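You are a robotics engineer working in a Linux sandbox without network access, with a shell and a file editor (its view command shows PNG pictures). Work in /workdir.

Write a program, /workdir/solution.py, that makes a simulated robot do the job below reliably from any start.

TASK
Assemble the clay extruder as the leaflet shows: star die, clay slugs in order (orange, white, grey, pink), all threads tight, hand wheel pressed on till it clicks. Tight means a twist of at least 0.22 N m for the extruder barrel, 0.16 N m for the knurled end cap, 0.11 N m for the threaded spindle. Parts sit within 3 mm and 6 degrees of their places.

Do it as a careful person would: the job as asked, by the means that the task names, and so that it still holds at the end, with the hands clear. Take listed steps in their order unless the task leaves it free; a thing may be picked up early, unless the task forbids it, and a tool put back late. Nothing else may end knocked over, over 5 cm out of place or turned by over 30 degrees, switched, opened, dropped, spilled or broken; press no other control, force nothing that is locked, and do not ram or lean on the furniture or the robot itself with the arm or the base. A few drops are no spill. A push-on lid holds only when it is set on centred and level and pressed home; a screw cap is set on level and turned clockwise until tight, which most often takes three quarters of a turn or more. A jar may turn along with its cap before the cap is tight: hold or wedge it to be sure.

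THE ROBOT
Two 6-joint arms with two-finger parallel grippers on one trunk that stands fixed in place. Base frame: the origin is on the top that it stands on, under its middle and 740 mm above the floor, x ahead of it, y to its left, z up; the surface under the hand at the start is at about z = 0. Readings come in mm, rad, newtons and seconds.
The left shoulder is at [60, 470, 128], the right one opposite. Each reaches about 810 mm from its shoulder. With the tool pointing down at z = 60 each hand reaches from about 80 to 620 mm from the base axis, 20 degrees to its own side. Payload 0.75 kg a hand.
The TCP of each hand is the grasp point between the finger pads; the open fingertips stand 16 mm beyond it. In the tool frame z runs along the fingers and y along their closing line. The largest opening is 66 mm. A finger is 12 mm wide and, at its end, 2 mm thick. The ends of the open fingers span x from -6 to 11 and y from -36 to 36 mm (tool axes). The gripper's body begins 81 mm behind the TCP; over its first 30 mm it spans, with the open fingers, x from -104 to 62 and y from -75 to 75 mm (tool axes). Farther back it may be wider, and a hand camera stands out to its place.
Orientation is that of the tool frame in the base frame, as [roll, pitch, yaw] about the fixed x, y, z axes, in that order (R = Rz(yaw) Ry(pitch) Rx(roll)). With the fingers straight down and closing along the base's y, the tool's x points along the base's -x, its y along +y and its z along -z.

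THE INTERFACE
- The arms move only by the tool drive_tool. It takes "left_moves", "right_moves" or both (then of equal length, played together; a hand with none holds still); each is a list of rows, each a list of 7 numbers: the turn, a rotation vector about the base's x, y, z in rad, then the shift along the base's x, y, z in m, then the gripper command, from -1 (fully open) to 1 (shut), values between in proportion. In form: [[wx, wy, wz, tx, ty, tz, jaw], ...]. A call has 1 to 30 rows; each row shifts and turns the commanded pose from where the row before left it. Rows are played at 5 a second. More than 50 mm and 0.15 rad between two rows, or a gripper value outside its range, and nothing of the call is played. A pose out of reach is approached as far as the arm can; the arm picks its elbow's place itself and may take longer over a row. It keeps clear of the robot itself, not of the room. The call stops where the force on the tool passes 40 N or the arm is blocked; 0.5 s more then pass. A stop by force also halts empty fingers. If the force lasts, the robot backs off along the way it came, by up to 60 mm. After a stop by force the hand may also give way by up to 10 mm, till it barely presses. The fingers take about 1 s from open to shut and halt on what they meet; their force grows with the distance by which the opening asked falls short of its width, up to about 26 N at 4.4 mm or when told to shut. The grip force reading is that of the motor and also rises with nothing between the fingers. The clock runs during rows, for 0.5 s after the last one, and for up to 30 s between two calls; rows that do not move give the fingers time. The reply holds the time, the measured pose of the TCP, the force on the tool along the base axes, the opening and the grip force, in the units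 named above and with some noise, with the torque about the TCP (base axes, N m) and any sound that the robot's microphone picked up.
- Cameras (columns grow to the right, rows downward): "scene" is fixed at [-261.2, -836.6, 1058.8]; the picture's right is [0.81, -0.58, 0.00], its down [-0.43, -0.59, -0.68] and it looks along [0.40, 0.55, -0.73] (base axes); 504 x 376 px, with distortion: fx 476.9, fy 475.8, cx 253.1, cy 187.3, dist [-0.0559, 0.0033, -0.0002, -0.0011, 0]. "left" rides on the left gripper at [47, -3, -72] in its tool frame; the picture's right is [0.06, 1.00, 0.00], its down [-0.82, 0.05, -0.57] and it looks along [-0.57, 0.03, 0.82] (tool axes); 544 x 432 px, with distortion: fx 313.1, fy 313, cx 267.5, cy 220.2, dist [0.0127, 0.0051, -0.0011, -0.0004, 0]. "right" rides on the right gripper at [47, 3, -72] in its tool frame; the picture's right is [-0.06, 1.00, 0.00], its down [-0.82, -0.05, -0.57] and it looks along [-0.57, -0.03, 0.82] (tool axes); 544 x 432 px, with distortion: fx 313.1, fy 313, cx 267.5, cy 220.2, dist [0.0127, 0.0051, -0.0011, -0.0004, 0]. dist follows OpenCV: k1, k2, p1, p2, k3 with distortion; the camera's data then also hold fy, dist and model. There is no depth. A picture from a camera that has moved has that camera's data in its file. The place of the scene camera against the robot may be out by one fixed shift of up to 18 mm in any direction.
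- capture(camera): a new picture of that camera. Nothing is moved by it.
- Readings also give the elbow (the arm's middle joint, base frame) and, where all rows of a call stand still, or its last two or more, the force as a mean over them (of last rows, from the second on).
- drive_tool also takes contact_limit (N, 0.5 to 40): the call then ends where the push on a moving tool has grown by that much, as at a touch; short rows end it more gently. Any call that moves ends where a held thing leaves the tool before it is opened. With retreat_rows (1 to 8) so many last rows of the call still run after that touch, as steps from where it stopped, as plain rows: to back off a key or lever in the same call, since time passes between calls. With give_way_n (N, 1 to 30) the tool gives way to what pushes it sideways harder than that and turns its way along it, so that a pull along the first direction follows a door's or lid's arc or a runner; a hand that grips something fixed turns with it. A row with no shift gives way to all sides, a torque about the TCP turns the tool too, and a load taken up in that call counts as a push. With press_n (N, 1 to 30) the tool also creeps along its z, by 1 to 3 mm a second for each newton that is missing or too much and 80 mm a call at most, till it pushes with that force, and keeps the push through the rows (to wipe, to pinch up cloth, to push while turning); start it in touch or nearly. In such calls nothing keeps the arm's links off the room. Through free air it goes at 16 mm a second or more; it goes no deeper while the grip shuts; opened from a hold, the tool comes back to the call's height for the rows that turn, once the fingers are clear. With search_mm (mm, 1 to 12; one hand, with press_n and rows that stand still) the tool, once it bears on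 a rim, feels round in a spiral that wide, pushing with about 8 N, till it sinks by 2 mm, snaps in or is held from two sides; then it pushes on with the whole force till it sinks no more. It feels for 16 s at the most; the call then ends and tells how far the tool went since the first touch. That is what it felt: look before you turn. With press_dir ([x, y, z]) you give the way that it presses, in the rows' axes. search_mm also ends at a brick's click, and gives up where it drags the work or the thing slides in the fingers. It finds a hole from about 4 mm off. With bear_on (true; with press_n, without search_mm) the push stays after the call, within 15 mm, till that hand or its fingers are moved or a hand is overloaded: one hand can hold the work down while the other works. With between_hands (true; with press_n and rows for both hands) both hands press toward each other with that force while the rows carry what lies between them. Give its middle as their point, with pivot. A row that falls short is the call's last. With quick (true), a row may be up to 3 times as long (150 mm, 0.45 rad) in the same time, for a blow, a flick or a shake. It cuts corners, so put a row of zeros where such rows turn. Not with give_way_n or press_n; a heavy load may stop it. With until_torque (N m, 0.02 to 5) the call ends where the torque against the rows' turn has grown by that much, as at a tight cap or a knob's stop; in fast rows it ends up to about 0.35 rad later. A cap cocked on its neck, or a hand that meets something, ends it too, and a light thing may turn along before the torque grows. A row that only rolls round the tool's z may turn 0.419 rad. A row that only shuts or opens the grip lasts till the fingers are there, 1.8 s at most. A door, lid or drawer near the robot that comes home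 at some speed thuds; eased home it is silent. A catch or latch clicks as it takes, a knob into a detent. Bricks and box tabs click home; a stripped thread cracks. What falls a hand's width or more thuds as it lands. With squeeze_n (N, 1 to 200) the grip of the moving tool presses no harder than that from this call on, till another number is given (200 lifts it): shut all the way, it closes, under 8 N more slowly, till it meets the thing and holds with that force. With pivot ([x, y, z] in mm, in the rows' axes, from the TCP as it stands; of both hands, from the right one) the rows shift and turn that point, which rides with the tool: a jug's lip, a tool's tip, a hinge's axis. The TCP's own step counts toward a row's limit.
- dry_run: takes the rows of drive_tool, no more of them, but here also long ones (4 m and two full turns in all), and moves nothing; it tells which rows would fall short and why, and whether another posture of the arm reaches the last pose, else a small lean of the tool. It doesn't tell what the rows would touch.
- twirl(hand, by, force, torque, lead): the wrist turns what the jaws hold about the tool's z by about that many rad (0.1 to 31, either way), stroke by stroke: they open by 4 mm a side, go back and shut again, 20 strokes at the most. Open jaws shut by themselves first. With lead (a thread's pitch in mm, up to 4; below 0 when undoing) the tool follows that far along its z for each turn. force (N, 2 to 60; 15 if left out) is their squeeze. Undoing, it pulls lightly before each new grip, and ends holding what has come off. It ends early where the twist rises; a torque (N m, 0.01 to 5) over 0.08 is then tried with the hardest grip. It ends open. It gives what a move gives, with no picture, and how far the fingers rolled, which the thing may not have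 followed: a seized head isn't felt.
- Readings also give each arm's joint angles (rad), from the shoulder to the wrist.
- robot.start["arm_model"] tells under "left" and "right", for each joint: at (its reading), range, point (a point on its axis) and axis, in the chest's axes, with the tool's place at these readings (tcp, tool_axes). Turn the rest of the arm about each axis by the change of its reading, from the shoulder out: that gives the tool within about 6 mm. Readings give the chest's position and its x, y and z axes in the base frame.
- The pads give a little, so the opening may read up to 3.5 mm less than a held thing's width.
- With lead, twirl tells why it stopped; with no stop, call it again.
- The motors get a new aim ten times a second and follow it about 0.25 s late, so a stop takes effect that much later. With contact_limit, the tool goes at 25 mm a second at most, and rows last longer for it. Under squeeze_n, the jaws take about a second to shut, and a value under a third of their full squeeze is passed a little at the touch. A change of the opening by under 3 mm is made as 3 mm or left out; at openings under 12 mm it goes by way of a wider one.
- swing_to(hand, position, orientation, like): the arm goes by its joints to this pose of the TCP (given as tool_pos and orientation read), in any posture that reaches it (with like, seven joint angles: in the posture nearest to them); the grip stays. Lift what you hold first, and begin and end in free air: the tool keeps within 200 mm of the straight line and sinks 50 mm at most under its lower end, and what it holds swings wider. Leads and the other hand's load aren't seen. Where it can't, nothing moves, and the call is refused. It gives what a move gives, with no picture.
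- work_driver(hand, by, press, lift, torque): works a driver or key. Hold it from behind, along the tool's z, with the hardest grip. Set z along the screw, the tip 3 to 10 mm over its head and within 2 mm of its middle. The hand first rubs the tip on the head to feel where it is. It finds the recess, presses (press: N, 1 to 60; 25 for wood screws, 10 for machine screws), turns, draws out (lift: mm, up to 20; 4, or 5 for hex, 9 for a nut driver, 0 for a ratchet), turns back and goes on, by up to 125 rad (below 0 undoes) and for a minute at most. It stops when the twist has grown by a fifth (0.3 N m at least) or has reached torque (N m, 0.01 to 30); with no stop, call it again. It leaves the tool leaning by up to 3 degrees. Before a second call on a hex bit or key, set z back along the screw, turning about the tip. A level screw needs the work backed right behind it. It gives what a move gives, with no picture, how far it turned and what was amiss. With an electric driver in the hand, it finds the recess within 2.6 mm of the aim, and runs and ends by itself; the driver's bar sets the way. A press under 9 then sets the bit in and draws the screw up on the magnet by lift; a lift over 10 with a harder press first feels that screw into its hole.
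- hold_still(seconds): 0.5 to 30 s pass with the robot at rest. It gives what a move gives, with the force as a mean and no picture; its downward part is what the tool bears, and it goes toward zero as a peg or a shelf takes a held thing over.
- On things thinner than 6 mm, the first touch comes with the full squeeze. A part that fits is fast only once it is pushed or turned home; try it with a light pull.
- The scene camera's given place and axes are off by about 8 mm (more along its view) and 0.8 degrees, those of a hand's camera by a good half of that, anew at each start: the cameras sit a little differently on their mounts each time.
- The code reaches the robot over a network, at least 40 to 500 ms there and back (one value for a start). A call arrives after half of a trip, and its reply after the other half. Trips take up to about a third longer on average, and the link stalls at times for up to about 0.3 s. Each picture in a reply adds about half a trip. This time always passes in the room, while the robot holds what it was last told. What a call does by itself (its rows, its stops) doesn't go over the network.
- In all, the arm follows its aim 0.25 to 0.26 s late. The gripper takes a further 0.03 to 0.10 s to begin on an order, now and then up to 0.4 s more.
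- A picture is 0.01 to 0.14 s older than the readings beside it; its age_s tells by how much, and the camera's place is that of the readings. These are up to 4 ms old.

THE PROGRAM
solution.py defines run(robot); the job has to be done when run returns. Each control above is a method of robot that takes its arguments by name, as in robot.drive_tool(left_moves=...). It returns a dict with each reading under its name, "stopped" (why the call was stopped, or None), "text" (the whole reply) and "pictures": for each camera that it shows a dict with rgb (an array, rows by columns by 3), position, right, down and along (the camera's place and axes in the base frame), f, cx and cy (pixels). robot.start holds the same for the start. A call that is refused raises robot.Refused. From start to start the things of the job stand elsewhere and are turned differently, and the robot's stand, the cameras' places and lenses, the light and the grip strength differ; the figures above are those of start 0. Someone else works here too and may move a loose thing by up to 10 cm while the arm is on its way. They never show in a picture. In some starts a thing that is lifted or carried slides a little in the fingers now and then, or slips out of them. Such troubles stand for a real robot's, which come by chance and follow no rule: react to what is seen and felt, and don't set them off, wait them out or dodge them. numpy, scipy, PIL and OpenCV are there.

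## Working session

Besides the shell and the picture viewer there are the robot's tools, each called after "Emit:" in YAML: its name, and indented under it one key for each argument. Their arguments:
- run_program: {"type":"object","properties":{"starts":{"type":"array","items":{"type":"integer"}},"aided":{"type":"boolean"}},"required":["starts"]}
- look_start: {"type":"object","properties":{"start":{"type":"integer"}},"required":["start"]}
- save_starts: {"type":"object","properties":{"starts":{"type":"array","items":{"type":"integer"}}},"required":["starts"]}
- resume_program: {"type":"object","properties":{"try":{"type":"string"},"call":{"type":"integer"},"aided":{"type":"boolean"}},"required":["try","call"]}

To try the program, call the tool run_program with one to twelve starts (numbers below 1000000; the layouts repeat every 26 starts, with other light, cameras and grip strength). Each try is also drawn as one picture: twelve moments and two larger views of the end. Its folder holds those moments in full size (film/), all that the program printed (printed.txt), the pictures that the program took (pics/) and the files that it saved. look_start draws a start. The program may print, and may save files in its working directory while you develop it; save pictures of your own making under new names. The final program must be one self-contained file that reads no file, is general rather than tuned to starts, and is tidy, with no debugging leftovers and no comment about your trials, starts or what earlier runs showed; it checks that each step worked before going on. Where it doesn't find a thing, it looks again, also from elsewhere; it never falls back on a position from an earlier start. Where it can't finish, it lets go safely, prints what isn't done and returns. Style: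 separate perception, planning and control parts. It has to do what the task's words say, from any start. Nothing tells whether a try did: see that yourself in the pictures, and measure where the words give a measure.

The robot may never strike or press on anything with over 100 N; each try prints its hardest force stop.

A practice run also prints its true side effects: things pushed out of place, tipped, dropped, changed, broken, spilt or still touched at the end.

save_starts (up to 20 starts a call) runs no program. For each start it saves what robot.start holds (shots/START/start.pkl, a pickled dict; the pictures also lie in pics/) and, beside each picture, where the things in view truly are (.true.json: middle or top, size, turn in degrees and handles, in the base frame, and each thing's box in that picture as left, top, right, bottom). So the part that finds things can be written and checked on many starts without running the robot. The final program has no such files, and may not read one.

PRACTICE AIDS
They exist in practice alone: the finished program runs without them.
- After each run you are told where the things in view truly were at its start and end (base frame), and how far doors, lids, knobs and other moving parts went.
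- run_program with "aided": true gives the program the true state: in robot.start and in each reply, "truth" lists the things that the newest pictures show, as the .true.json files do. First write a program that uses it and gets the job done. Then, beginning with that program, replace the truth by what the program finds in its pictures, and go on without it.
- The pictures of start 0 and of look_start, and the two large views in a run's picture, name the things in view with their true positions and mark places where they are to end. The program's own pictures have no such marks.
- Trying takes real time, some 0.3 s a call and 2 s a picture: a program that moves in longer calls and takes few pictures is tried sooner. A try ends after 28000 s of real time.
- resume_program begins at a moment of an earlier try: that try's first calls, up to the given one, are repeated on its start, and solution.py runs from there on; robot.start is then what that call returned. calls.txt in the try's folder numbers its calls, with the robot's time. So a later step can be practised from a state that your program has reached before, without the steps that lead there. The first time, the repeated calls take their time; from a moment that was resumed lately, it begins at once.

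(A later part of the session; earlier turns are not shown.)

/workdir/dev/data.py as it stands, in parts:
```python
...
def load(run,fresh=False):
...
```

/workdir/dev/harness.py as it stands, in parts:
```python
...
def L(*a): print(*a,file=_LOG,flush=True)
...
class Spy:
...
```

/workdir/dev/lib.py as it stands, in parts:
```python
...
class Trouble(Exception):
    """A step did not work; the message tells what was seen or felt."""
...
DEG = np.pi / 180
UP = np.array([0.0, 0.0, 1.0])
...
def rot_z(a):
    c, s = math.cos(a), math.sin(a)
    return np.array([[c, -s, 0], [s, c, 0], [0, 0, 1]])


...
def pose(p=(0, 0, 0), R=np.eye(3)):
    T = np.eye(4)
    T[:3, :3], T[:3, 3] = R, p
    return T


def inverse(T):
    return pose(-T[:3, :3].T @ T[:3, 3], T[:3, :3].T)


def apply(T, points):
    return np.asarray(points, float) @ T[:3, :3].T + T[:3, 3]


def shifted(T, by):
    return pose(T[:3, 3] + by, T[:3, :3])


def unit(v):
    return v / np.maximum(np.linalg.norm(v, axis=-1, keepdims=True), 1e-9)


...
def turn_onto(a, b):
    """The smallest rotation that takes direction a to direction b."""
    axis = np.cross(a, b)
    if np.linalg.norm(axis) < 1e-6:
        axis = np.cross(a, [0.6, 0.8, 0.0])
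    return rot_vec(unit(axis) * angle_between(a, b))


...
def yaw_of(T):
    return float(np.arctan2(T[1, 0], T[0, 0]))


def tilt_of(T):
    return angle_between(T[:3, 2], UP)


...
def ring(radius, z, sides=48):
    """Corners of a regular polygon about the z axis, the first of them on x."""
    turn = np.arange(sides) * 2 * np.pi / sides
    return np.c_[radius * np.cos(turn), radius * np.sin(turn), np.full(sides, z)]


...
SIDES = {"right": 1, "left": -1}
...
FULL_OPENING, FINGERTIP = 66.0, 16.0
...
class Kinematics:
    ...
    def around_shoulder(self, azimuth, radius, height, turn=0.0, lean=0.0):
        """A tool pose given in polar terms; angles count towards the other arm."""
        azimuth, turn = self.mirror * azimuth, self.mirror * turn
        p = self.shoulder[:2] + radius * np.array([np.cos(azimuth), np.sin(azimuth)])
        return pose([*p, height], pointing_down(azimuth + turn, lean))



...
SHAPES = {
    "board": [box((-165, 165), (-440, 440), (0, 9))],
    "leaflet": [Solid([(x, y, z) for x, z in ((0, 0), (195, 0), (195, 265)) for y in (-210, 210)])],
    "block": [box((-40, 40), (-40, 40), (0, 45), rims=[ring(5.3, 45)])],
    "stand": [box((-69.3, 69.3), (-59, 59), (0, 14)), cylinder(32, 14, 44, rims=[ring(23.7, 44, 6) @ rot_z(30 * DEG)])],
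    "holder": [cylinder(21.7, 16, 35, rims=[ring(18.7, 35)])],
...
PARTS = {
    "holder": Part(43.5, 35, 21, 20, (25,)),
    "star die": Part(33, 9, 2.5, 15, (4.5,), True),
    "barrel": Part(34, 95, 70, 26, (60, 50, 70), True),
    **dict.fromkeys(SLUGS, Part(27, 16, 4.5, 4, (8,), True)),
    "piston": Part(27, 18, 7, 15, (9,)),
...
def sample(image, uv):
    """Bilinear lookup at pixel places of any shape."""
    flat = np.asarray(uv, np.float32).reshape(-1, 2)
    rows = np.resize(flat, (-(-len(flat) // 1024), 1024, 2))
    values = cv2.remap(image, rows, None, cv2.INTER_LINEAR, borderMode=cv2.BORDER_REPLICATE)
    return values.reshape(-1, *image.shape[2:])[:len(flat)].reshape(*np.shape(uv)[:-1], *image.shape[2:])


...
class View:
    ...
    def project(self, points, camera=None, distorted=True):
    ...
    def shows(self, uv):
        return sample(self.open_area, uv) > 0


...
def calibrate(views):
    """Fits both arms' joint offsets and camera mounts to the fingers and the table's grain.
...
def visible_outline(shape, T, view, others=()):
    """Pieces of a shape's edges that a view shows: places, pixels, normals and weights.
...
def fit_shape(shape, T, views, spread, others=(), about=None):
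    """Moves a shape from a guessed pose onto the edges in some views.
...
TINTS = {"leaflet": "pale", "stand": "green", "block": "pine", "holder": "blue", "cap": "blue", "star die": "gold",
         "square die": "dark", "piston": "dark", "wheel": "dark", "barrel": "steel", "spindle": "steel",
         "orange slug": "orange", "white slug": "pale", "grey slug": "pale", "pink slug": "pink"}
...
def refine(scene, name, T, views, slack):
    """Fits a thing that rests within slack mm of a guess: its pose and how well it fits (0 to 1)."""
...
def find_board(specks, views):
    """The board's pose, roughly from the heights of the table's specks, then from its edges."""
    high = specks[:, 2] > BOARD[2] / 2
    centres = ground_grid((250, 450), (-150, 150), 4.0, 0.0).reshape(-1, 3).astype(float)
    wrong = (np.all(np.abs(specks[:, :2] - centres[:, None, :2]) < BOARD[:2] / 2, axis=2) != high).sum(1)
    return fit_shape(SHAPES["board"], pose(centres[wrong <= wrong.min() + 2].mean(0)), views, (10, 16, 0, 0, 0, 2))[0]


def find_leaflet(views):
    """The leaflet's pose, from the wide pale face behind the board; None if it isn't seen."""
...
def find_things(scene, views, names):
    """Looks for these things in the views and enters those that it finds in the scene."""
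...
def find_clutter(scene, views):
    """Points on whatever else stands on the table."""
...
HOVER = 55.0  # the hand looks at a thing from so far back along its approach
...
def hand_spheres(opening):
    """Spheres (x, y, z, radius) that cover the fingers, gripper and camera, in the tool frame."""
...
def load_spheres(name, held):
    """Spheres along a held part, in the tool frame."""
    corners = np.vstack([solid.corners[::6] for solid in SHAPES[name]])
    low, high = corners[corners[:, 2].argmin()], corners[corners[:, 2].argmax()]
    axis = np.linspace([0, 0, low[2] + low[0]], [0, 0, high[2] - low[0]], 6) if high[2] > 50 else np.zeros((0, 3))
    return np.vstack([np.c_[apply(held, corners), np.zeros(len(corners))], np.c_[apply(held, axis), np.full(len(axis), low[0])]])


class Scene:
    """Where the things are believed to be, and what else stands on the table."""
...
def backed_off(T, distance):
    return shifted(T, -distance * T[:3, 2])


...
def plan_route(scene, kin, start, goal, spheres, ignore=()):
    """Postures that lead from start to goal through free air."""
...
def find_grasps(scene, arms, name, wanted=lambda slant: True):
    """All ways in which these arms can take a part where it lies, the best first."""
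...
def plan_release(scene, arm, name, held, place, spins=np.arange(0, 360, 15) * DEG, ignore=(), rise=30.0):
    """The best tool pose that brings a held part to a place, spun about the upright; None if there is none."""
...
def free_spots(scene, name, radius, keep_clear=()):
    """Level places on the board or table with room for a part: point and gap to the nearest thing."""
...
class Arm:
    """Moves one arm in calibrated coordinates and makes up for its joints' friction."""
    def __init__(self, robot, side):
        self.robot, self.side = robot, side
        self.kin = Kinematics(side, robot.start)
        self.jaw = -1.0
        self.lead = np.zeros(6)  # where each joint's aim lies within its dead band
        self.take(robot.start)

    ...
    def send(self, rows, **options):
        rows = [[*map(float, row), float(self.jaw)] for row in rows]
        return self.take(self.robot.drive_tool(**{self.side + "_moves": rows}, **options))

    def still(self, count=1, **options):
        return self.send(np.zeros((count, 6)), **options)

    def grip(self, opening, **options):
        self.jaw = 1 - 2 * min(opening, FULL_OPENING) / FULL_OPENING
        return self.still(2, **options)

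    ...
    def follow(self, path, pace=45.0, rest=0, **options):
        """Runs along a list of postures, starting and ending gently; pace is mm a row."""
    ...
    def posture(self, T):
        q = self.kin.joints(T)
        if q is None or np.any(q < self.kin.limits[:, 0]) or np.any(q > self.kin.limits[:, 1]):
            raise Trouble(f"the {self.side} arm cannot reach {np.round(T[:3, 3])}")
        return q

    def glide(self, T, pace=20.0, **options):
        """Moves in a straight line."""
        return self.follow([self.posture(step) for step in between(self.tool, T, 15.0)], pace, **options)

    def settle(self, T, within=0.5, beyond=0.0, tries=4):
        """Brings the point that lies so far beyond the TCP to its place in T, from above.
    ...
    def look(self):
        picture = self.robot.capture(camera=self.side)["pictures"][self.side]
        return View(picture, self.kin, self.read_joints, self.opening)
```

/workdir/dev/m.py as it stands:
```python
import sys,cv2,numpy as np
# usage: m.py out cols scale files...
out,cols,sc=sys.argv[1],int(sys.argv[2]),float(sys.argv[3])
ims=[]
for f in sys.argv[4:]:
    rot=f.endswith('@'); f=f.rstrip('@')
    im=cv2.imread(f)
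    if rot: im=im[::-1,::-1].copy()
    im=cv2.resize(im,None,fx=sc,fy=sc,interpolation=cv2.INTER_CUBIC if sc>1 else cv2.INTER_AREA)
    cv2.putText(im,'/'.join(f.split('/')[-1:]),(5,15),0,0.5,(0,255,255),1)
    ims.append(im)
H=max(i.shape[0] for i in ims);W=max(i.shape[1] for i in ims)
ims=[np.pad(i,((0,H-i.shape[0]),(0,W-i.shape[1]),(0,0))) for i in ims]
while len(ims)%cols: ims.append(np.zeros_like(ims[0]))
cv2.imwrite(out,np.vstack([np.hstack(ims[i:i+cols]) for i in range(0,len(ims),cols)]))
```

```bash
cd /workdir; python3 - <<'E'
import sys; sys.path.insert(0,'dev')
from data import *
D=load('009_start0')
for n,t in D['truth'].items(): print(n,{k:v for k,v in t.items() if k not in('name','box')})
E
```

```text
stand {'centre': [300.0, -148.0, 31.0], 'size': [140.0, 120.0, 44.0], 'yaw': -98.0, 'tilt': 0, 'foot_top_z': [9.0, 53.0]}
holder {'centre': [240.0, 126.0, 27.0], 'size': [44.0, 46.0, 35.0], 'yaw': -90.0, 'tilt': 0, 'foot_top_z': [9.0, 44.0]}
star die {'centre': [141.0, 134.0, 9.0], 'size': [34.0, 34.0, 9.0], 'yaw': 88.0, 'tilt': 18, 'foot_top_z': [0.0, 19.0]}
orange slug {'centre': [144.0, -110.0, 13.0], 'size': [27.0, 27.0, 16.0], 'yaw': -38.0, 'tilt': 27, 'foot_top_z': [-3.0, 28.0]}
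white slug {'centre': [195.0, -402.0, 17.0], 'size': [27.0, 27.0, 16.0], 'yaw': 18.0, 'tilt': 0, 'foot_top_z': [9.0, 25.0]}
grey slug {'centre': [99.0, -22.0, 8.0], 'size': [27.0, 27.0, 16.0], 'yaw': -73.0, 'tilt': 0, 'foot_top_z': [0.0, 16.0]}
pink slug {'centre': [458.0, -50.0, 17.0], 'size': [27.0, 27.0, 16.0], 'yaw': -152.0, 'tilt': 0, 'foot_top_z': [9.0, 25.0]}
piston {'centre': [281.0, -404.0, 18.0], 'size': [28.0, 28.0, 18.0], 'yaw': 66.0, 'tilt': 0, 'foot_top_z': [9.0, 27.0]}
barrel {'centre': [342.0, 75.0, 26.0], 'size': [34.0, 34.0, 95.0], 'yaw': 73.0, 'tilt': 90, 'foot_top_z': [7.0, 45.0]}
cap {'centre': [436.0, -115.0, 21.0], 'size': [45.0, 45.0, 23.0], 'yaw': -55.0, 'tilt': 0, 'foot_top_z': [9.0, 32.0]}
spindle {'centre': [397.0, -413.0, 20.0], 'size': [28.0, 28.0, 108.0], 'yaw': -68.0, 'tilt': 84, 'foot_top_z': [-3.0, 42.0]}
wheel {'centre': [396.0, 279.0, 19.0], 'size': [54.0, 54.0, 19.0], 'yaw': -14.0, 'tilt': 0, 'foot_top_z': [9.0, 28.0]}
board {'centre': [320.0, -35.0, 5.0], 'size': [880.0, 330.0, 9.0], 'yaw': -90.0, 'tilt': 0, 'foot_top_z': [0.0, 9.0]}
block {'centre': [389.0, -305.0, 32.0], 'size': [80.0, 80.0, 45.0], 'yaw': -90.0, 'tilt': 0, 'foot_top_z': [9.0, 54.0]}
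leaflet {'centre': [594.0, -50.0, 133.0], 'size': [420.0, 193.0, 265.0], 'yaw': -90.0, 'tilt': 0, 'foot_top_z': [0.0, 265.0]}
sealed red paint pot {'centre': [616.0, -477.0, 31.0], 'size': [52.0, 52.0, 62.0], 'yaw': -78.0, 'tilt': 0, 'foot_top_z': [0.0, 62.0]}
square die {'centre': [241.0, 291.0, 14.0], 'size': [34.0, 34.0, 9.0], 'yaw': -90.0, 'tilt': 0, 'foot_top_z': [9.0, 18.0]}
sealed green paint pot {'centre': [641.0, -397.0, 31.0], 'size': [52.0, 52.0, 62.0], 'yaw': -78.0, 'tilt': 0, 'foot_top_z': [0.0, 62.0]}
terracotta pinch bowl {'centre': [616.0, 453.0, 26.0], 'size': [110.0, 107.0, 51.0], 'yaw': -90.0, 'tilt': 0, 'foot_top_z': [0.0, 51.0]}
```

```bash
cd /workdir/dev; cat > build.py <<'E'
import sys,glob
# build.py [dev file ...] : concatenates the sources (and dev extras) into solution.py; without extras, #DEV lines are dropped
txt=''.join(open(f).read() for f in sorted(glob.glob('/workdir/dev/src/*.py')))
open('/workdir/dev/lib.py','w').write('def L(*a): pass\n'+txt)
if not sys.argv[1:]: txt=''.join(l for l in txt.splitlines(True) if not l.rstrip().endswith('#DEV'))
for f in sys.argv[1:]: txt+='\n\n'+open(f).read()
open('/workdir/solution.py','w').write(txt)
E
cat >> harness.py <<'E'
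def save(job,label):
    r=job.robot; job.robot=None
    for a in job.arms.values(): a.robot=None; a.reply={k:v for k,v in a.reply.items() if k!='pictures'}
    pickle.dump((r.n,job.__dict__|{'arms':{s:a.__dict__|{'kin':a.kin.__dict__} for s,a in job.arms.items()},'scene':job.scene.__dict__,'views':None}),open(label+'.ck','wb'))
    job.robot=r
    for a in job.arms.values(): a.robot=r
    L('CHECKPOINT',label,'call',r.n)
def restore(robot,path):
    n,d=pickle.load(open('/workdir/runs/'+path+'.ck','rb')); robot=Spy(robot,n)
    def mk(c,dd): o=c.__new__(c); o.__dict__.update(dd); return o
    job=mk(Job,d); job.robot=robot; job.scene=mk(Scene,d['scene'])
    job.arms={s:mk(Arm,a) for s,a in d['arms'].items()}
    for a in job.arms.values(): a.kin=mk(Kinematics,a.kin); a.robot=robot
    return job
def P(T): return '%s tilt %.1f yaw %.1f'%(np.round(T[:3,3],1),np.degrees(min(tilt_of(T),np.pi-tilt_of(T))),np.degrees(yaw_of(T)))
_N=[0]
def show(view,items,label):
    im=cv2.resize(view.rgb[...,::-1],None,fx=2,fy=2,interpolation=cv2.INTER_CUBIC)
    for shape,T in items:
        for p in visible_outline(shape,T,view,[i for i in items if i[0] is not shape])[1]: cv2.circle(im,tuple(np.round((p*2+0.5)*16).astype(int)),14,(0,0,255),-1,cv2.LINE_AA,4)
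    _N[0]+=1; cv2.imwrite('v%03d_%s.jpg'%(_N[0],label.replace(' ','_')),im[::-1,::-1],[1,90])
E
cat > src/80_job.py <<'E'


# ======================================================================================
# Control: the job
# ======================================================================================

# Where each hand looks at the table from: azimuth, radius, height, turn and lean.
SURVEY = [(0, 300, 250, 30, -15), (20, 300, 250, -30, -15), (20, 360, 250, 60, -30), (40, 420, 250, 60, -15),
          (40, 470, 250, 60, 0), (70, 300, 250, 30, -15), (70, 240, 250, 0, -15), (60, 360, 250, -60, -30)]


class Job:
    def __init__(self, robot):
        self.robot = robot
        self.arms = {side: Arm(robot, side) for side in SIDES}
        self.scene = Scene()

    def travel(self, arm, T, rest=2):
        """Takes a hand through free air to a pose, with the other one out of the way."""
        for other in self.arms.values():
            if other is not arm:
                self.park(other)
        self.route(arm, T, rest)

    def route(self, arm, T, rest):
        spheres = hand_spheres(arm.opening)
        if arm.load:
            spheres = np.vstack([spheres, load_spheres(arm.load, arm.held)])
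        if arm.follow(plan_route(self.scene, arm.kin, arm.joints, arm.posture(T), spheres), rest=rest):
            raise Trouble(f"the {arm.side} arm was stopped on its way")

    def park(self, arm):
        T = arm.kin.around_shoulder(0, 280, 260)
        if np.linalg.norm(arm.tool[:3, 3] - T[:3, 3]) > 30:
            self.route(arm, T, 0)

    def first_survey(self):
        views = []
        for arm in self.arms.values():
            arm.follow([arm.posture(arm.kin.around_shoulder(0, 280, 260))])
        for arm in self.arms.values():
            for azimuth, radius, height, turn, lean in SURVEY:
                arm.follow([arm.posture(arm.kin.around_shoulder(azimuth * DEG, radius, height, turn * DEG, lean * DEG))], rest=2)
                views.append(arm.look())
            arm.follow([arm.posture(arm.kin.around_shoulder(0, 280, 260))])
        scene = self.scene
        scene.poses["board"] = find_board(calibrate(views), views)
        scene.poses["leaflet"] = find_leaflet(views)
        find_things(scene, views, [name for name in TINTS if name != "leaflet"])
        scene.clutter = find_clutter(scene, views)
        for n, T in scene.poses.items(): L(n, P(T), '%.2f' % scene.quality.get(n, 0))  #DEV

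    def pick(self, name, grasp):
        arm, scene, part = grasp.arm, self.scene, PARTS[name]
        arm.set_jaw(grasp.opening)
        self.travel(arm, backed_off(grasp.tool, HOVER))
        view = arm.look()
        old = scene.poses[name]
        T, quality = refine(scene, name, old, [view], 4)
        L('pick', name, arm.side, 'slant', np.degrees(grasp.slant), P(grasp.tool), 'seen', P(T), 'moved', (T - old)[:3, 3], '%.2f' % quality)  #DEV
        show(view, [(SHAPES[name], T)], 'hover_' + name)  #DEV
        tool = T @ inverse(old) @ grasp.tool
        arm.glide(backed_off(tool, 12))
        miss = arm.settle(tool, within=1.0)
        L('  miss', miss, 'force', arm.force)  #DEV
        held = inverse(arm.tool) @ T
        arm.grip(0, squeeze_n=part.squeeze)
        L('  gripped', arm.opening, arm.reply[arm.side + '_grasp_force'], 'held', P(held))  #DEV
        arm.load, arm.held = name, held
        del scene.poses[name]
        arm.glide(shifted(arm.tool, 45 * UP), rest=1)
        self.check_hold(arm)

    def check_hold(self, arm, view=None):
        view = view or arm.look()
        T, support = fit_shape(SHAPES[arm.load], view.tool @ arm.held, [view], (2, 1.5, 1.5, 1, 3, 2), about=view.tool)
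        arm.held = inverse(view.tool) @ T
        L('  in hand', P(arm.held), arm.held[:3, 2], '%.2f' % support, 'opening', arm.opening)  #DEV
        show(view, [(SHAPES[arm.load], T)], 'held_' + arm.load)  #DEV

    def release(self, arm, back=35):
        name = arm.load
        self.scene.poses[name], arm.load = arm.tool @ arm.held, None
        arm.grip(arm.opening + 16)
        arm.glide(backed_off(arm.tool, back))
E
python3 - <<'E'
s=open('src/70_arm.py').read()
s=s.replace('''        self.jaw = -1.0
''','''        self.jaw = -1.0
        self.load, self.held = None, None  # the name of what it holds, and its pose in the tool frame
''')
s=s.replace('''    def grip(self, opening, **options):
        self.jaw = 1 - 2 * min(opening, FULL_OPENING) / FULL_OPENING
''','''    def set_jaw(self, opening):
        self.jaw = 1 - 2 * min(opening, FULL_OPENING) / FULL_OPENING

    def grip(self, opening, **options):
        self.set_jaw(opening)
''')
open('src/70_arm.py','w').write(s)
E
cat > x1.py <<'E'
def run(robot):
    job=Job(Spy(robot)); job.first_survey(); save(job,'survey')
    sc=job.scene
    for name in ('holder',):
        t=time.time(); gs=find_grasps(sc,[job.arms['left']],name,lambda s:s==0); L(len(gs),time.time()-t)
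        job.pick(name,gs[0]); arm=gs[0].arm
        spots=sorted(free_spots(sc,name,22),key=lambda s:np.linalg.norm(s[0][:2]-[230,0])-s[1])
        for p,gap in spots:
            place=arm.tool@arm.held; place=pose(p,turn_onto(place[:3,2],UP)@place[:3,:3])
            tool=plan_release(sc,arm,name,arm.held,place)
            if tool is not None: break
        L('spot',p,gap,P(tool))
        job.travel(arm,shifted(tool,30*UP),0); arm.glide(shifted(tool,10*UP)); L(arm.settle(shifted(tool,1*UP),1.5),arm.force)
        job.release(arm)
        save(job,'relayed')
        gs=find_grasps(sc,[job.arms['right']],name,lambda s:s==0); job.pick(name,gs[0])
        save(job,'holder')
E
python3 build.py harness.py x1.py
```

```text
(no output)
```

Emit:
run_program:
  starts: [0]
  aided: true

```text
start 0: the program ran to its end; ended at 116 s after 59 calls; force stops 0; side effects: gun nose is still touched; picture: runs/015_start0/film.png
truly, at the start (base frame, mm): cast extruder stand middle [300.0, -148.0, 31.0], turned -98.0 degrees; six-sided die holder middle [240.0, 126.0, 27.0], turned -90.0 degrees; star die middle [141.0, 134.0, 9.0], turned 88.0 degrees; orange clay slug middle [144.0, -110.0, 13.0], turned -38.0 degrees; white clay slug middle [195.0, -402.0, 17.0], turned 18.0 degrees; grey clay slug middle [99.0, -22.0, 8.0], turned -73.0 degrees; pink clay slug middle [458.0, -50.0, 17.0], turned -152.0 degrees; extruder piston middle [281.0, -404.0, 18.0], turned 66.0 degrees; extruder barrel middle [342.0, 75.0, 26.0], turned 73.0 degrees; knurled end cap middle [436.0, -115.0, 21.0], turned -55.0 degrees; threaded spindle middle [397.0, -413.0, 20.0], turned -68.0 degrees; hand wheel middle [396.0, 279.0, 19.0], turned -14.0 degrees; extruder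 ware board middle [320.0, -35.0, 5.0], turned -90.0 degrees; spindle block middle [389.0, -305.0, 32.0], turned -90.0 degrees; clay extruder leaflet middle [594.0, -50.0, 133.0], turned -90.0 degrees; sealed red paint pot middle [616.0, -477.0, 31.0], turned -78.0 degrees
truly, at the end (base frame, mm): cast extruder stand middle [300.0, -148.0, 31.0], turned -98.0 degrees; six-sided die holder middle [225.0, 1.0, 66.0], turned -105.0 degrees; star die middle [141.0, 134.0, 9.0], turned 88.0 degrees; orange clay slug middle [144.0, -110.0, 13.0], turned -38.0 degrees; white clay slug middle [195.0, -402.0, 17.0], turned 18.0 degrees; grey clay slug middle [99.0, -22.0, 8.0], turned -73.0 degrees; pink clay slug middle [458.0, -50.0, 17.0], turned -152.0 degrees; extruder piston middle [281.0, -404.0, 18.0], turned 66.0 degrees; extruder barrel middle [342.0, 75.0, 26.0], turned 73.0 degrees; knurled end cap middle [436.0, -115.0, 21.0], turned -55.0 degrees; threaded spindle middle [397.0, -413.0, 20.0], turned -68.0 degrees; hand wheel middle [396.0, 279.0, 19.0], turned -14.0 degrees; extruder ware board middle [320.0, -35.0, 5.0], turned -90.0 degrees; square die middle [241.0, 291.0, 14.0], turned -90.0 degrees; spindle block middle [389.0, -305.0, 32.0], turned -90.0 degrees; clay extruder leaflet middle [594.0, -50.0, 133.0], turned -90.0 degrees
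```

```bash
cd /workdir/runs/015_start0; cat log.txt; python3 ../../dev/m.py /workdir/out/a.png 2 0.6 v0*.jpg; tail -30 raw.txt
```

```text
board [324.2 -35.9   0. ] tilt 0.0 yaw -0.4 0.00
leaflet [503.7 -52.9   0. ] tilt 0.0 yaw -0.1 0.00
wheel [401.7 277.7   9.4] tilt 0.0 yaw 0.0 0.82
block [ 392.7 -306.8    8.8] tilt 0.0 yaw -0.5 0.82
cap [ 441.2 -116.9    9.4] tilt 0.0 yaw 0.0 0.79
holder [245.5 124.6   8.9] tilt 0.0 yaw 0.0 0.75
square die [246.8 290.4   9.2] tilt 0.0 yaw 0.0 0.72
piston [ 283.5 -405.1    8.9] tilt 0.0 yaw 0.0 0.72
star die [148.5 133.5   4.7] tilt 18.6 yaw 179.5 0.67
stand [ 304.7 -149.5    8.9] tilt 0.0 yaw 81.5 0.51
pink slug [462.9 -51.3   9.3] tilt 0.0 yaw 0.0 0.48
spindle [ 452.  -418.1   15.7] tilt 84.4 yaw 173.9 0.36
orange slug [ 151.6 -113.1    4.4] tilt 11.2 yaw 179.6 0.32
barrel [702.9 179.5  22.1] tilt 88.0 yaw -94.3 0.28
white slug [ 197.7 -402.4    9.2] tilt 0.0 yaw 0.0 0.50
grey slug [103.3 -21.8  -0.1] tilt 0.0 yaw 0.0 0.41
CHECKPOINT survey call 36
56 0.15025806427001953
pick holder left slant 0.0 [246.3 123.3  45.9] tilt 0.0 yaw 120.0 seen [245.2 124.9   8.9] tilt 0.0 yaw 0.0 moved [-0.29  0.3  -0.02] 0.73
  miss [ 0.24  0.26 -1.06] force [0.1 1.  0.9]
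  gripped 43.2 17.7 held [ 1.5  0.3 38.1] tilt 0.1 yaw 120.4
  in hand [ 0.8  0.2 37.5] tilt 0.4 yaw 120.4 [ 0.   -0.01 -1.  ] 0.66 opening 43.2
spot [230.   0.   9.] 45.50232593131487 [230.3  -0.8  46.5] tilt 0.4 yaw 105.1
[-0.98 -0.39  0.38] [ 0.2 -0.5 -0.1]
CHECKPOINT relayed call 50
pick holder right slant 0.0 [231.5   1.8  46.6] tilt 0.1 yaw -111.0 seen [230.5  -1.    9.8] tilt 0.1 yaw -15.0 moved [-0.4  -1.39  0.15] 0.75
  miss [-0.68 -0.7  -0.15] force [-0.7 -1.1  0.4]
  gripped 43.0 17.7 held [ 2.2  0.3 37.2] tilt 0.3 yaw -96.1
  in hand [ 0.9 -0.1 35.7] tilt 0.2 yaw -95.9 [ 0.  0. -1.] 0.68 opening 43.0
CHECKPOINT holder call 59
right_gripper_width: 43.0
right_grasp_force: 17.7
right_joint angles: [1.22, 0.606, 0.0, 1.293, 0.021, 1.279, 0.047]
right_elbow: [135.0, -263.0, 341.0]
right joints allow a turn about the tool's z of: [2.967, -2.967]
chest position: [-0.0, -0.0, 128.2]
chest axes: [[1.0, 0.0, 0.0], [0.0, 1.0, 0.0], [0.0, 0.0, 1.0]]
# 58 drive_tool {} [('right_moves', 6)]
time_s: 115.6
left_tool_pos: [332.1, 464.1, 274.1]
left_orientation: [-3.134, -0.014, -3.088]
left_force: [0.5, 0.5, 0.3]
left_moment: [0.02, -0.01, 0.0]
left_gripper_width: 59.2
left_grasp_force: 0.0
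left_joint angles: [0.016, -0.269, 0.0, 1.703, 0.007, 1.721, 0.072]
left_elbow: [37.9, 470.0, 433.0]
right_tool_pos: [226.4, -2.0, 84.0]
right_orientation: [3.124, -0.054, -1.976]
right_force: [0.5, 1.2, -1.7]
right_moment: [0.05, 0.02, 0.01]
right_gripper_width: 43.0
right_grasp_force: 17.8
right_joint angles: [1.22, 0.579, 0.0, 1.203, 0.021, 1.412, 0.051]
right_elbow: [133.1, -269.1, 346.0]
right joints allow a turn about the tool's z of: [2.967, -2.967]
chest position: [-0.0, -0.0, 128.2]
chest axes: [[1.0, 0.0, 0.0], [0.0, 1.0, 0.0], [0.0, 0.0, 1.0]]
# 59 capture {'camera': 'right'} []
taken
```

View /workdir/out/a.png

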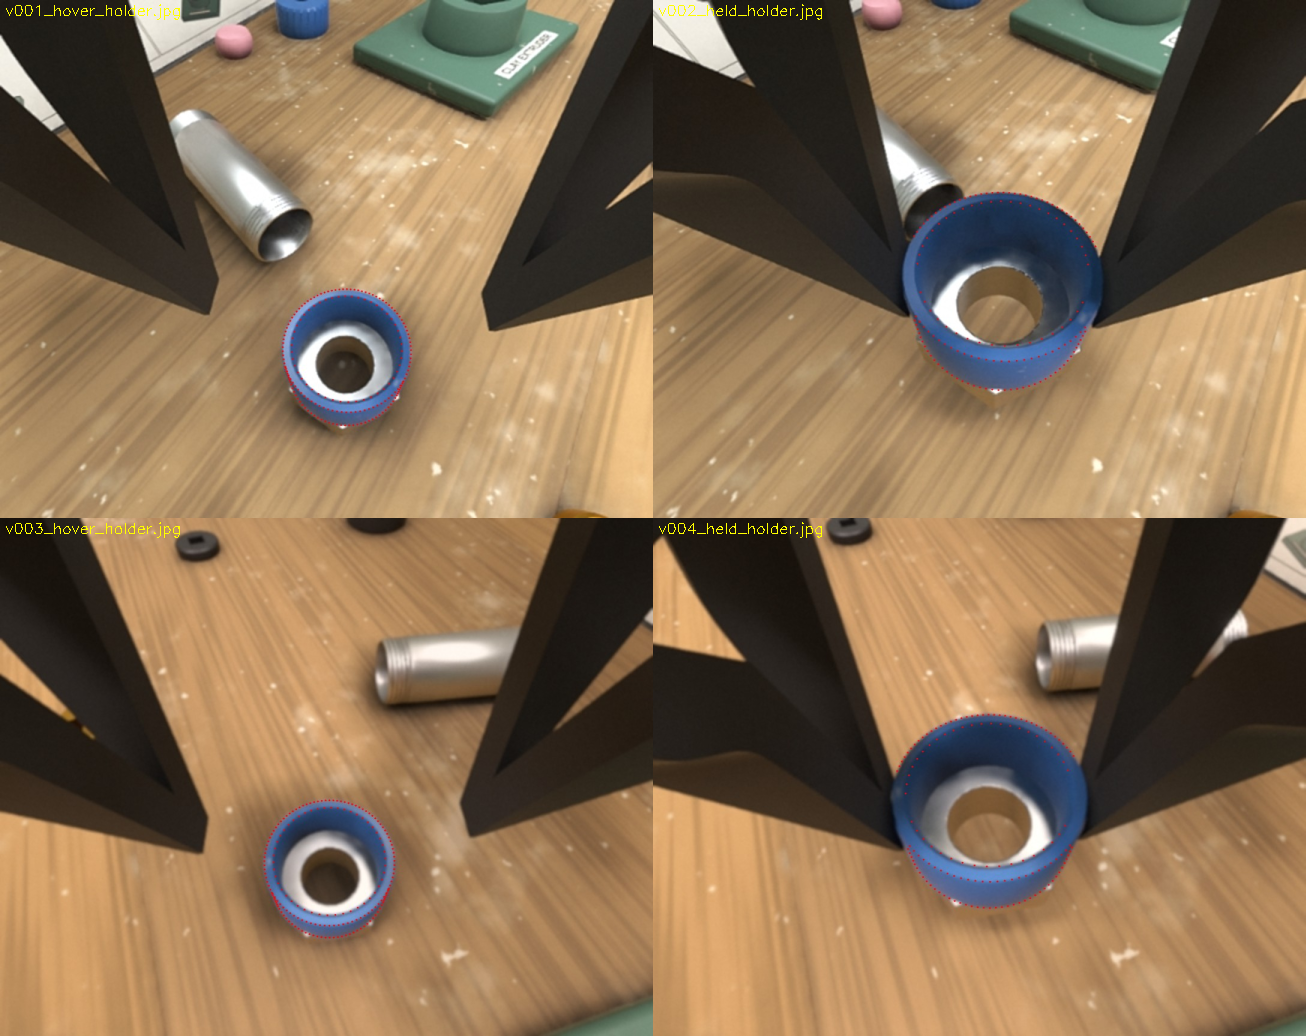

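```bash
cd /workdir/dev; cat >> src/50_find.py <<'E'


def turn_to_corners(T, views):
    """The holder's pose with its x axis on a corner of the hexagon, whose tips shine beside the tube."""
    shine = np.zeros(60)
    for view in views:
        points = apply(T, ring(22.6, 16, 360))
        uv = view.project(points)
        facing = (unit(view.eye - points) * unit(points - apply(T, [0, 0, 16]))).sum(1) > 0.05
        white = sample(view.smooth, uv).min(1)
        peaks = (white - np.maximum(np.roll(white, 12), np.roll(white, -12))) * facing * view.shows(uv)
        shine += np.maximum(peaks, 0).reshape(6, 60).sum(0)
    shine = sum(np.roll(shine, k) * (5 - abs(k)) for k in range(-4, 5))
    L('  shine', shine.max(), np.median(shine), shine.argmax())  #DEV
    return T @ pose(R=rot_z(shine.argmax() * DEG))
E
cat > x2.py <<'E'
def tr(job,n):
    t=job.robot.truth[n]; return t['centre'],t['yaw'],t['tilt'],t['foot_top_z']
def rd(arm): return 'tool %s F %s M %s op %.1f'%(P(arm.tool),arm.force,arm.reply[arm.side+'_moment'],arm.opening)
def run(robot):
    job=restore(robot,'015_start0/holder'); sc=job.scene; arm=job.arms['right']
    v=arm.look(); T=turn_to_corners(v.tool@arm.held,[v]); L('holder',P(T),tr(job,'holder'))
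    arm.held=inverse(v.tool)@T
    seat=lambda: sc.poses['stand']@pose([0,0,44],rot_z(30*DEG))
    tool=plan_release(sc,arm,'holder',arm.held,seat(),np.arange(6)*60*DEG)
    spin=(tool@arm.held)[:3,:3]@seat()[:3,:3].T
    job.travel(arm,shifted(tool,30*UP+tool[:3,:3]@[-10,50,0]))
    v=arm.look(); job.check_hold(arm,v)
    arm.held=inverse(v.tool)@turn_to_corners(v.tool@arm.held,[v])
    S,q=fit_shape(SHAPES['stand'],sc.poses['stand'],[v],(3,3,1,0,0,2),[(SHAPES['holder'],v.tool@arm.held)]); L('stand',P(S),q)
    show(v,[(SHAPES['stand'],S),(SHAPES['holder'],v.tool@arm.held)],'stand'); sc.poses['stand']=S
    tool=pose(seat()[:3,3],spin@seat()[:3,:3])@inverse(arm.held)
    arm.glide(shifted(tool,14*UP)); L('miss',arm.settle(shifted(tool,3*UP),0.4,37),rd(arm)); L('want',P(tool))
    v=arm.look(); show(v,[(SHAPES['stand'],S),(SHAPES['holder'],v.tool@arm.held)],'entry')
    save(job,'entry')
    for i in range(3):
        arm.still(8,press_n=5); L(rd(arm),arm.reply['stopped'])
    v=arm.look(); show(v,[(SHAPES['stand'],S),(SHAPES['holder'],v.tool@arm.held)],'in'); L(tr(job,'holder'),tr(job,'stand'))
    job.release(arm); L(rd(arm))
    v=arm.look(); show(v,[(SHAPES['stand'],S),(SHAPES['holder'],sc.poses['holder'])],'out'); L(tr(job,'holder'),tr(job,'stand'))
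    save(job,'seated')
E
python3 build.py harness.py x2.py
```

```text
(no output)
```

Emit:
resume_program:
  try: "015_start0"
  call: 59
  aided: true

```text
start 0: the program ran to its end; ended at 133 s after 13 calls; force stops 0; side effects: none; picture: runs/016_start0/film.png
truly, at the start (base frame, mm): cast extruder stand middle [300.0, -148.0, 31.0], turned -98.0 degrees; six-sided die holder middle [240.0, 126.0, 27.0], turned -90.0 degrees; star die middle [141.0, 134.0, 9.0], turned 88.0 degrees; orange clay slug middle [144.0, -110.0, 13.0], turned -38.0 degrees; white clay slug middle [195.0, -402.0, 17.0], turned 18.0 degrees; grey clay slug middle [99.0, -22.0, 8.0], turned -73.0 degrees; pink clay slug middle [458.0, -50.0, 17.0], turned -152.0 degrees; extruder piston middle [281.0, -404.0, 18.0], turned 66.0 degrees; extruder barrel middle [342.0, 75.0, 26.0], turned 73.0 degrees; knurled end cap middle [436.0, -115.0, 21.0], turned -55.0 degrees; threaded spindle middle [397.0, -413.0, 20.0], turned -68.0 degrees; hand wheel middle [396.0, 279.0, 19.0], turned -14.0 degrees; extruder ware board middle [320.0, -35.0, 5.0], turned -90.0 degrees; spindle block middle [389.0, -305.0, 32.0], turned -90.0 degrees; clay extruder leaflet middle [594.0, -50.0, 133.0], turned -90.0 degrees; sealed red paint pot middle [616.0, -477.0, 31.0], turned -78.0 degrees
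truly, at the end (base frame, mm): cast extruder stand middle [300.0, -148.0, 31.0], turned -98.0 degrees; six-sided die holder middle [300.0, -148.0, 71.0], turned -126.0 degrees; star die middle [141.0, 134.0, 9.0], turned 88.0 degrees; orange clay slug middle [144.0, -110.0, 13.0], turned -38.0 degrees; white clay slug middle [195.0, -402.0, 17.0], turned 18.0 degrees; grey clay slug middle [99.0, -22.0, 8.0], turned -73.0 degrees; pink clay slug middle [458.0, -50.0, 17.0], turned -152.0 degrees; extruder piston middle [281.0, -403.0, 18.0], turned 66.0 degrees; extruder barrel middle [342.0, 75.0, 26.0], turned 73.0 degrees; knurled end cap middle [436.0, -115.0, 21.0], turned -55.0 degrees; threaded spindle middle [397.0, -413.0, 20.0], turned -68.0 degrees; hand wheel middle [396.0, 279.0, 19.0], turned -14.0 degrees; extruder ware board middle [320.0, -35.0, 5.0], turned -90.0 degrees; spindle block middle [389.0, -305.0, 32.0], turned -90.0 degrees; clay extruder leaflet middle [594.0, -50.0, 133.0], turned -90.0 degrees; square die middle [241.0, 291.0, 14.0], turned -90.0 degrees
```

```bash
cd /workdir/runs/016_start0; cat log.txt; python3 ../../dev/m.py /workdir/out/a.png 2 0.6 v00[2-5]*.jpg; grep -v "^left\|^chest\|elbow\|joint" raw.txt | sed -n '/press_n/,$p' | head -24; cat calls.txt | tail -15
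```

```text
  shine 1766.4777069091797 12.539863586425781 0
holder [229.5  -1.2  48.7] tilt 1.5 yaw -15.2 ([225.0, 1.0, 66.0], -105.0, 1, [48.0, 84.0])
  in hand [ 0.9 -0.2 35.6] tilt 0.4 yaw -95.7 [ 0.    0.01 -1.  ] 0.70 opening 43.0
  shine 802.9090270996094 2.6225624084472656 28
stand [ 304.5 -149.2   10.1] tilt 0.0 yaw 81.4 0.6084937794193855
miss [-0.09  0.1   0.18] tool [ 305.2 -148.7   92.5] tilt 0.4 yaw -132.6 F [-0.6 -0.6  0.9] M [-0.04, 0.03, -0.01] op 43.0
want [ 305.1 -148.5   89.7] tilt 0.4 yaw -132.3
CHECKPOINT entry call 65
tool [ 304.9 -148.5   88.1] tilt 0.4 yaw -132.5 F [0.7 0.6 1.4] M [0.08, -0.06, -0.05] op 43.0 None
tool [ 304.7 -148.6   88.1] tilt 0.4 yaw -132.5 F [-0.5 -0.5  4.7] M [0.0, 0.0, -0.07] op 43.0 None
tool [ 304.7 -148.5   88.1] tilt 0.4 yaw -132.5 F [ 0.  -1.2  4. ] M [0.04, 0.03, -0.01] op 43.0 None
([300.0, -148.0, 71.0], -126.0, 0, [53.0, 88.0]) ([300.0, -148.0, 31.0], -98.0, 0, [9.0, 53.0])
tool [ 304.8 -148.3  119.1] tilt 0.8 yaw -132.5 F [-0.5 -0.1 -1.1] M [0.02, -0.03, 0.0] op 58.9
([300.0, -148.0, 71.0], -126.0, 0, [53.0, 88.0]) ([300.0, -148.0, 31.0], -98.0, 0, [9.0, 53.0])
CHECKPOINT seated call 72
# 66 drive_tool {'press_n': 5} [('right_moves', 8)]
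time_s: 125.3
right_tool_pos: [300.9, -149.4, 88.1]
right_orientation: [3.122, -0.025, -2.353]
right_force: [0.7, 0.6, 1.4]
right_mean force: [0.01, -0.47, 5.51]
right_moment: [0.08, -0.06, -0.05]
right_gripper_width: 43.0
right_grasp_force: 17.9
# 67 drive_tool {'press_n': 5} [('right_moves', 8)]
time_s: 127.5
right_tool_pos: [300.7, -149.5, 88.1]
right_orientation: [3.122, -0.026, -2.353]
right_force: [-0.5, -0.5, 4.7]
right_mean force: [-0.25, -0.74, 5.51]
right_moment: [0.0, 0.0, -0.07]
right_gripper_width: 43.0
right_grasp_force: 18.1
# 68 drive_tool {'press_n': 5} [('right_moves', 8)]
time_s: 129.7
right_tool_pos: [300.7, -149.4, 88.1]
right_orientation: [3.122, -0.026, -2.353]
right_force: [0.0, -1.2, 4.0]
right_mean force: [-0.06, -1.05, 5.34]
58 115.6 s drive_tool
59 115.7 s capture
60 115.8 s capture
61 118.0 s drive_tool
62 118.1 s capture
63 120.0 s drive_tool
64 123.0 s drive_tool
65 123.0 s capture
66 125.3 s drive_tool
67 127.5 s drive_tool
68 129.7 s drive_tool
69 129.7 s capture
70 131.3 s drive_tool
71 132.7 s drive_tool
72 132.8 s capture
```

View /workdir/out/a.png

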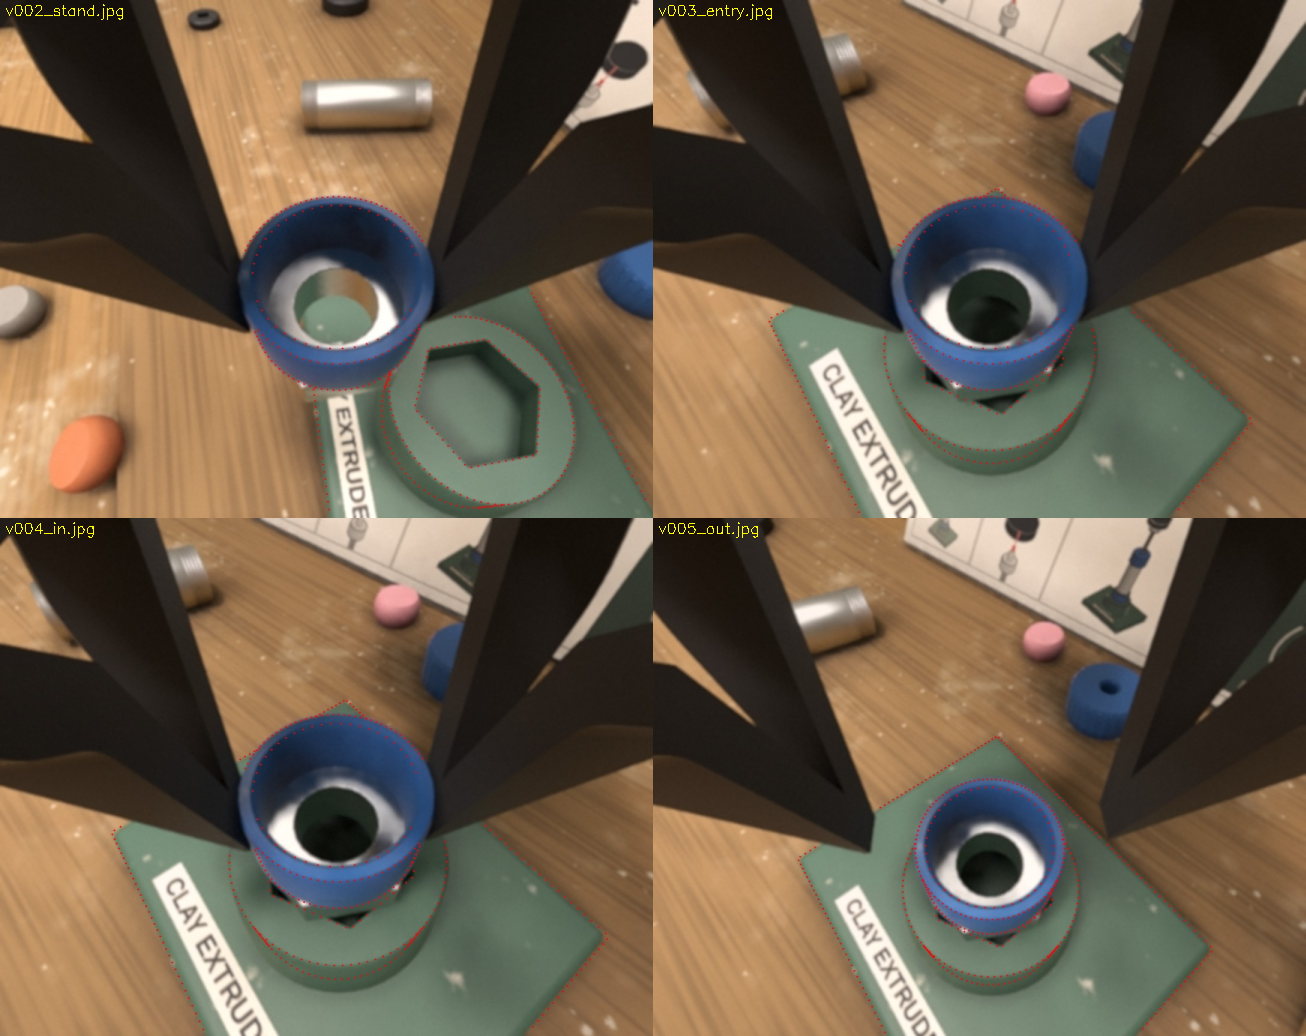

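```bash
cd /workdir/dev; cat >> harness.py <<'E'
def tr(job,n):
    t=job.robot.truth[n]; return t['centre'],t['yaw'],t['tilt'],t['foot_top_z']
def rd(arm): return 'tool %s F %s M %s op %.1f %s'%(P(arm.tool),arm.reply.get(arm.side+'_mean force',arm.force),arm.reply[arm.side+'_moment'],arm.opening,arm.reply['stopped'] or '')
E
cat > x2.py <<'E'
def run(robot):
    job=restore(robot,'016_start0/entry'); sc=job.scene; arm=job.arms['right']; S=sc.poses['stand']
    arm.still(8,press_n=4); L(rd(arm))
    for i in range(8):
        arm.send([[0,0,0.02,0,0,0]]*5,press_n=4); L(rd(arm))
        if arm.tool[2,3]<85: break
    for i in range(2):
        arm.still(8,press_n=5); L(rd(arm))
    v=arm.look(); show(v,[(SHAPES['stand'],S),(SHAPES['holder'],v.tool@arm.held)],'in'); L(tr(job,'holder'),tr(job,'stand'))
    job.release(arm); L(rd(arm))
    v=arm.look(); show(v,[(SHAPES['stand'],S),(SHAPES['holder'],sc.poses['holder'])],'out'); L(tr(job,'holder'),tr(job,'stand'))
    save(job,'seated')
E
python3 build.py harness.py x2.py
```

```text
(no output)
```

Emit:
resume_program:
  try: "016_start0"
  call: 65
  aided: true

```text
start 0: the program ran to its end; ended at 143 s after 13 calls; force stops 0; side effects: none; picture: runs/017_start0/film.png
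truly, at the start (base frame, mm): cast extruder stand middle [300.0, -148.0, 31.0], turned -98.0 degrees; six-sided die holder middle [240.0, 126.0, 27.0], turned -90.0 degrees; star die middle [141.0, 134.0, 9.0], turned 88.0 degrees; orange clay slug middle [144.0, -110.0, 13.0], turned -38.0 degrees; white clay slug middle [195.0, -402.0, 17.0], turned 18.0 degrees; grey clay slug middle [99.0, -22.0, 8.0], turned -73.0 degrees; pink clay slug middle [458.0, -50.0, 17.0], turned -152.0 degrees; extruder piston middle [281.0, -404.0, 18.0], turned 66.0 degrees; extruder barrel middle [342.0, 75.0, 26.0], turned 73.0 degrees; knurled end cap middle [436.0, -115.0, 21.0], turned -55.0 degrees; threaded spindle middle [397.0, -413.0, 20.0], turned -68.0 degrees; hand wheel middle [396.0, 279.0, 19.0], turned -14.0 degrees; extruder ware board middle [320.0, -35.0, 5.0], turned -90.0 degrees; spindle block middle [389.0, -305.0, 32.0], turned -90.0 degrees; clay extruder leaflet middle [594.0, -50.0, 133.0], turned -90.0 degrees; sealed red paint pot middle [616.0, -477.0, 31.0], turned -78.0 degrees
truly, at the end (base frame, mm): cast extruder stand middle [300.0, -148.0, 31.0], turned -98.0 degrees; six-sided die holder middle [300.0, -148.0, 55.0], turned -97.0 degrees; star die middle [141.0, 134.0, 9.0], turned 88.0 degrees; orange clay slug middle [144.0, -110.0, 13.0], turned -38.0 degrees; white clay slug middle [195.0, -402.0, 17.0], turned 18.0 degrees; grey clay slug middle [99.0, -22.0, 8.0], turned -73.0 degrees; pink clay slug middle [458.0, -50.0, 17.0], turned -152.0 degrees; extruder piston middle [281.0, -404.0, 18.0], turned 66.0 degrees; extruder barrel middle [342.0, 75.0, 26.0], turned 73.0 degrees; knurled end cap middle [436.0, -115.0, 21.0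], turned -55.0 degrees; threaded spindle middle [397.0, -413.0, 20.0], turned -68.0 degrees; hand wheel middle [396.0, 279.0, 19.0], turned -14.0 degrees; extruder ware board middle [320.0, -35.0, 5.0], turned -90.0 degrees; spindle block middle [389.0, -305.0, 32.0], turned -90.0 degrees; clay extruder leaflet middle [594.0, -50.0, 133.0], turned -90.0 degrees; square die middle [241.0, 291.0, 14.0], turned -90.0 degrees
```

```bash
cd /workdir/runs/017_start0; cat log.txt
```

```text
tool [ 304.9 -148.5   88.3] tilt 0.4 yaw -132.5 F [0.16, -0.23, 4.85] M [0.1, -0.04, -0.02] op 43.0 
tool [ 305.  -148.6   88.3] tilt 0.3 yaw -127.3 F [-0.8 -1.8  6.5] M [-0.1, 0.07, -0.08] op 43.0 
tool [ 304.4 -148.3   88.3] tilt 0.3 yaw -121.3 F [-0.9 -1.5  3.4] M [-0.04, -0.01, -0.04] op 43.0 
tool [ 304.  -147.7   88.3] tilt 0.4 yaw -115.5 F [-0.1 -1.3  4.6] M [0.13, 0.01, -0.05] op 43.0 
tool [ 304.  -146.9   88.5] tilt 0.1 yaw -110.0 F [0.8 0.2 4.7] M [0.07, 0.06, -0.03] op 43.0 
tool [ 304.4 -148.    86.3] tilt 0.5 yaw -104.0 F [1.2 0.4 2.9] M [0.05, 0.04, -0.07] op 43.0 
tool [ 305.4 -147.1   84.3] tilt 0.3 yaw -99.0 F [-0.5  0.7  5.9] M [-0.07, 0.05, -0.32] op 43.2 
tool [ 305.3 -147.1   84.1] tilt 0.2 yaw -98.9 F [0.06, 0.21, 5.3] M [-0.04, 0.08, -0.32] op 43.0 
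tool [ 305.3 -147.1   83.8] tilt 0.2 yaw -98.9 F [0.39, 0.17, 5.66] M [-0.05, 0.04, -0.35] op 43.0 
([300.0, -147.0, 66.0], -95.0, 1, [48.0, 84.0]) ([300.0, -148.0, 31.0], -98.0, 0, [9.0, 53.0])
tool [ 304.2 -148.3  113.1] tilt 1.2 yaw -98.1 F [ 0.9  0.1 -1.4] M [0.03, 0.0, -0.01] op 59.1 
([300.0, -148.0, 55.0], -97.0, 0, [37.0, 72.0]) ([300.0, -148.0, 31.0], -98.0, 0, [9.0, 53.0])
CHECKPOINT seated call 78
```

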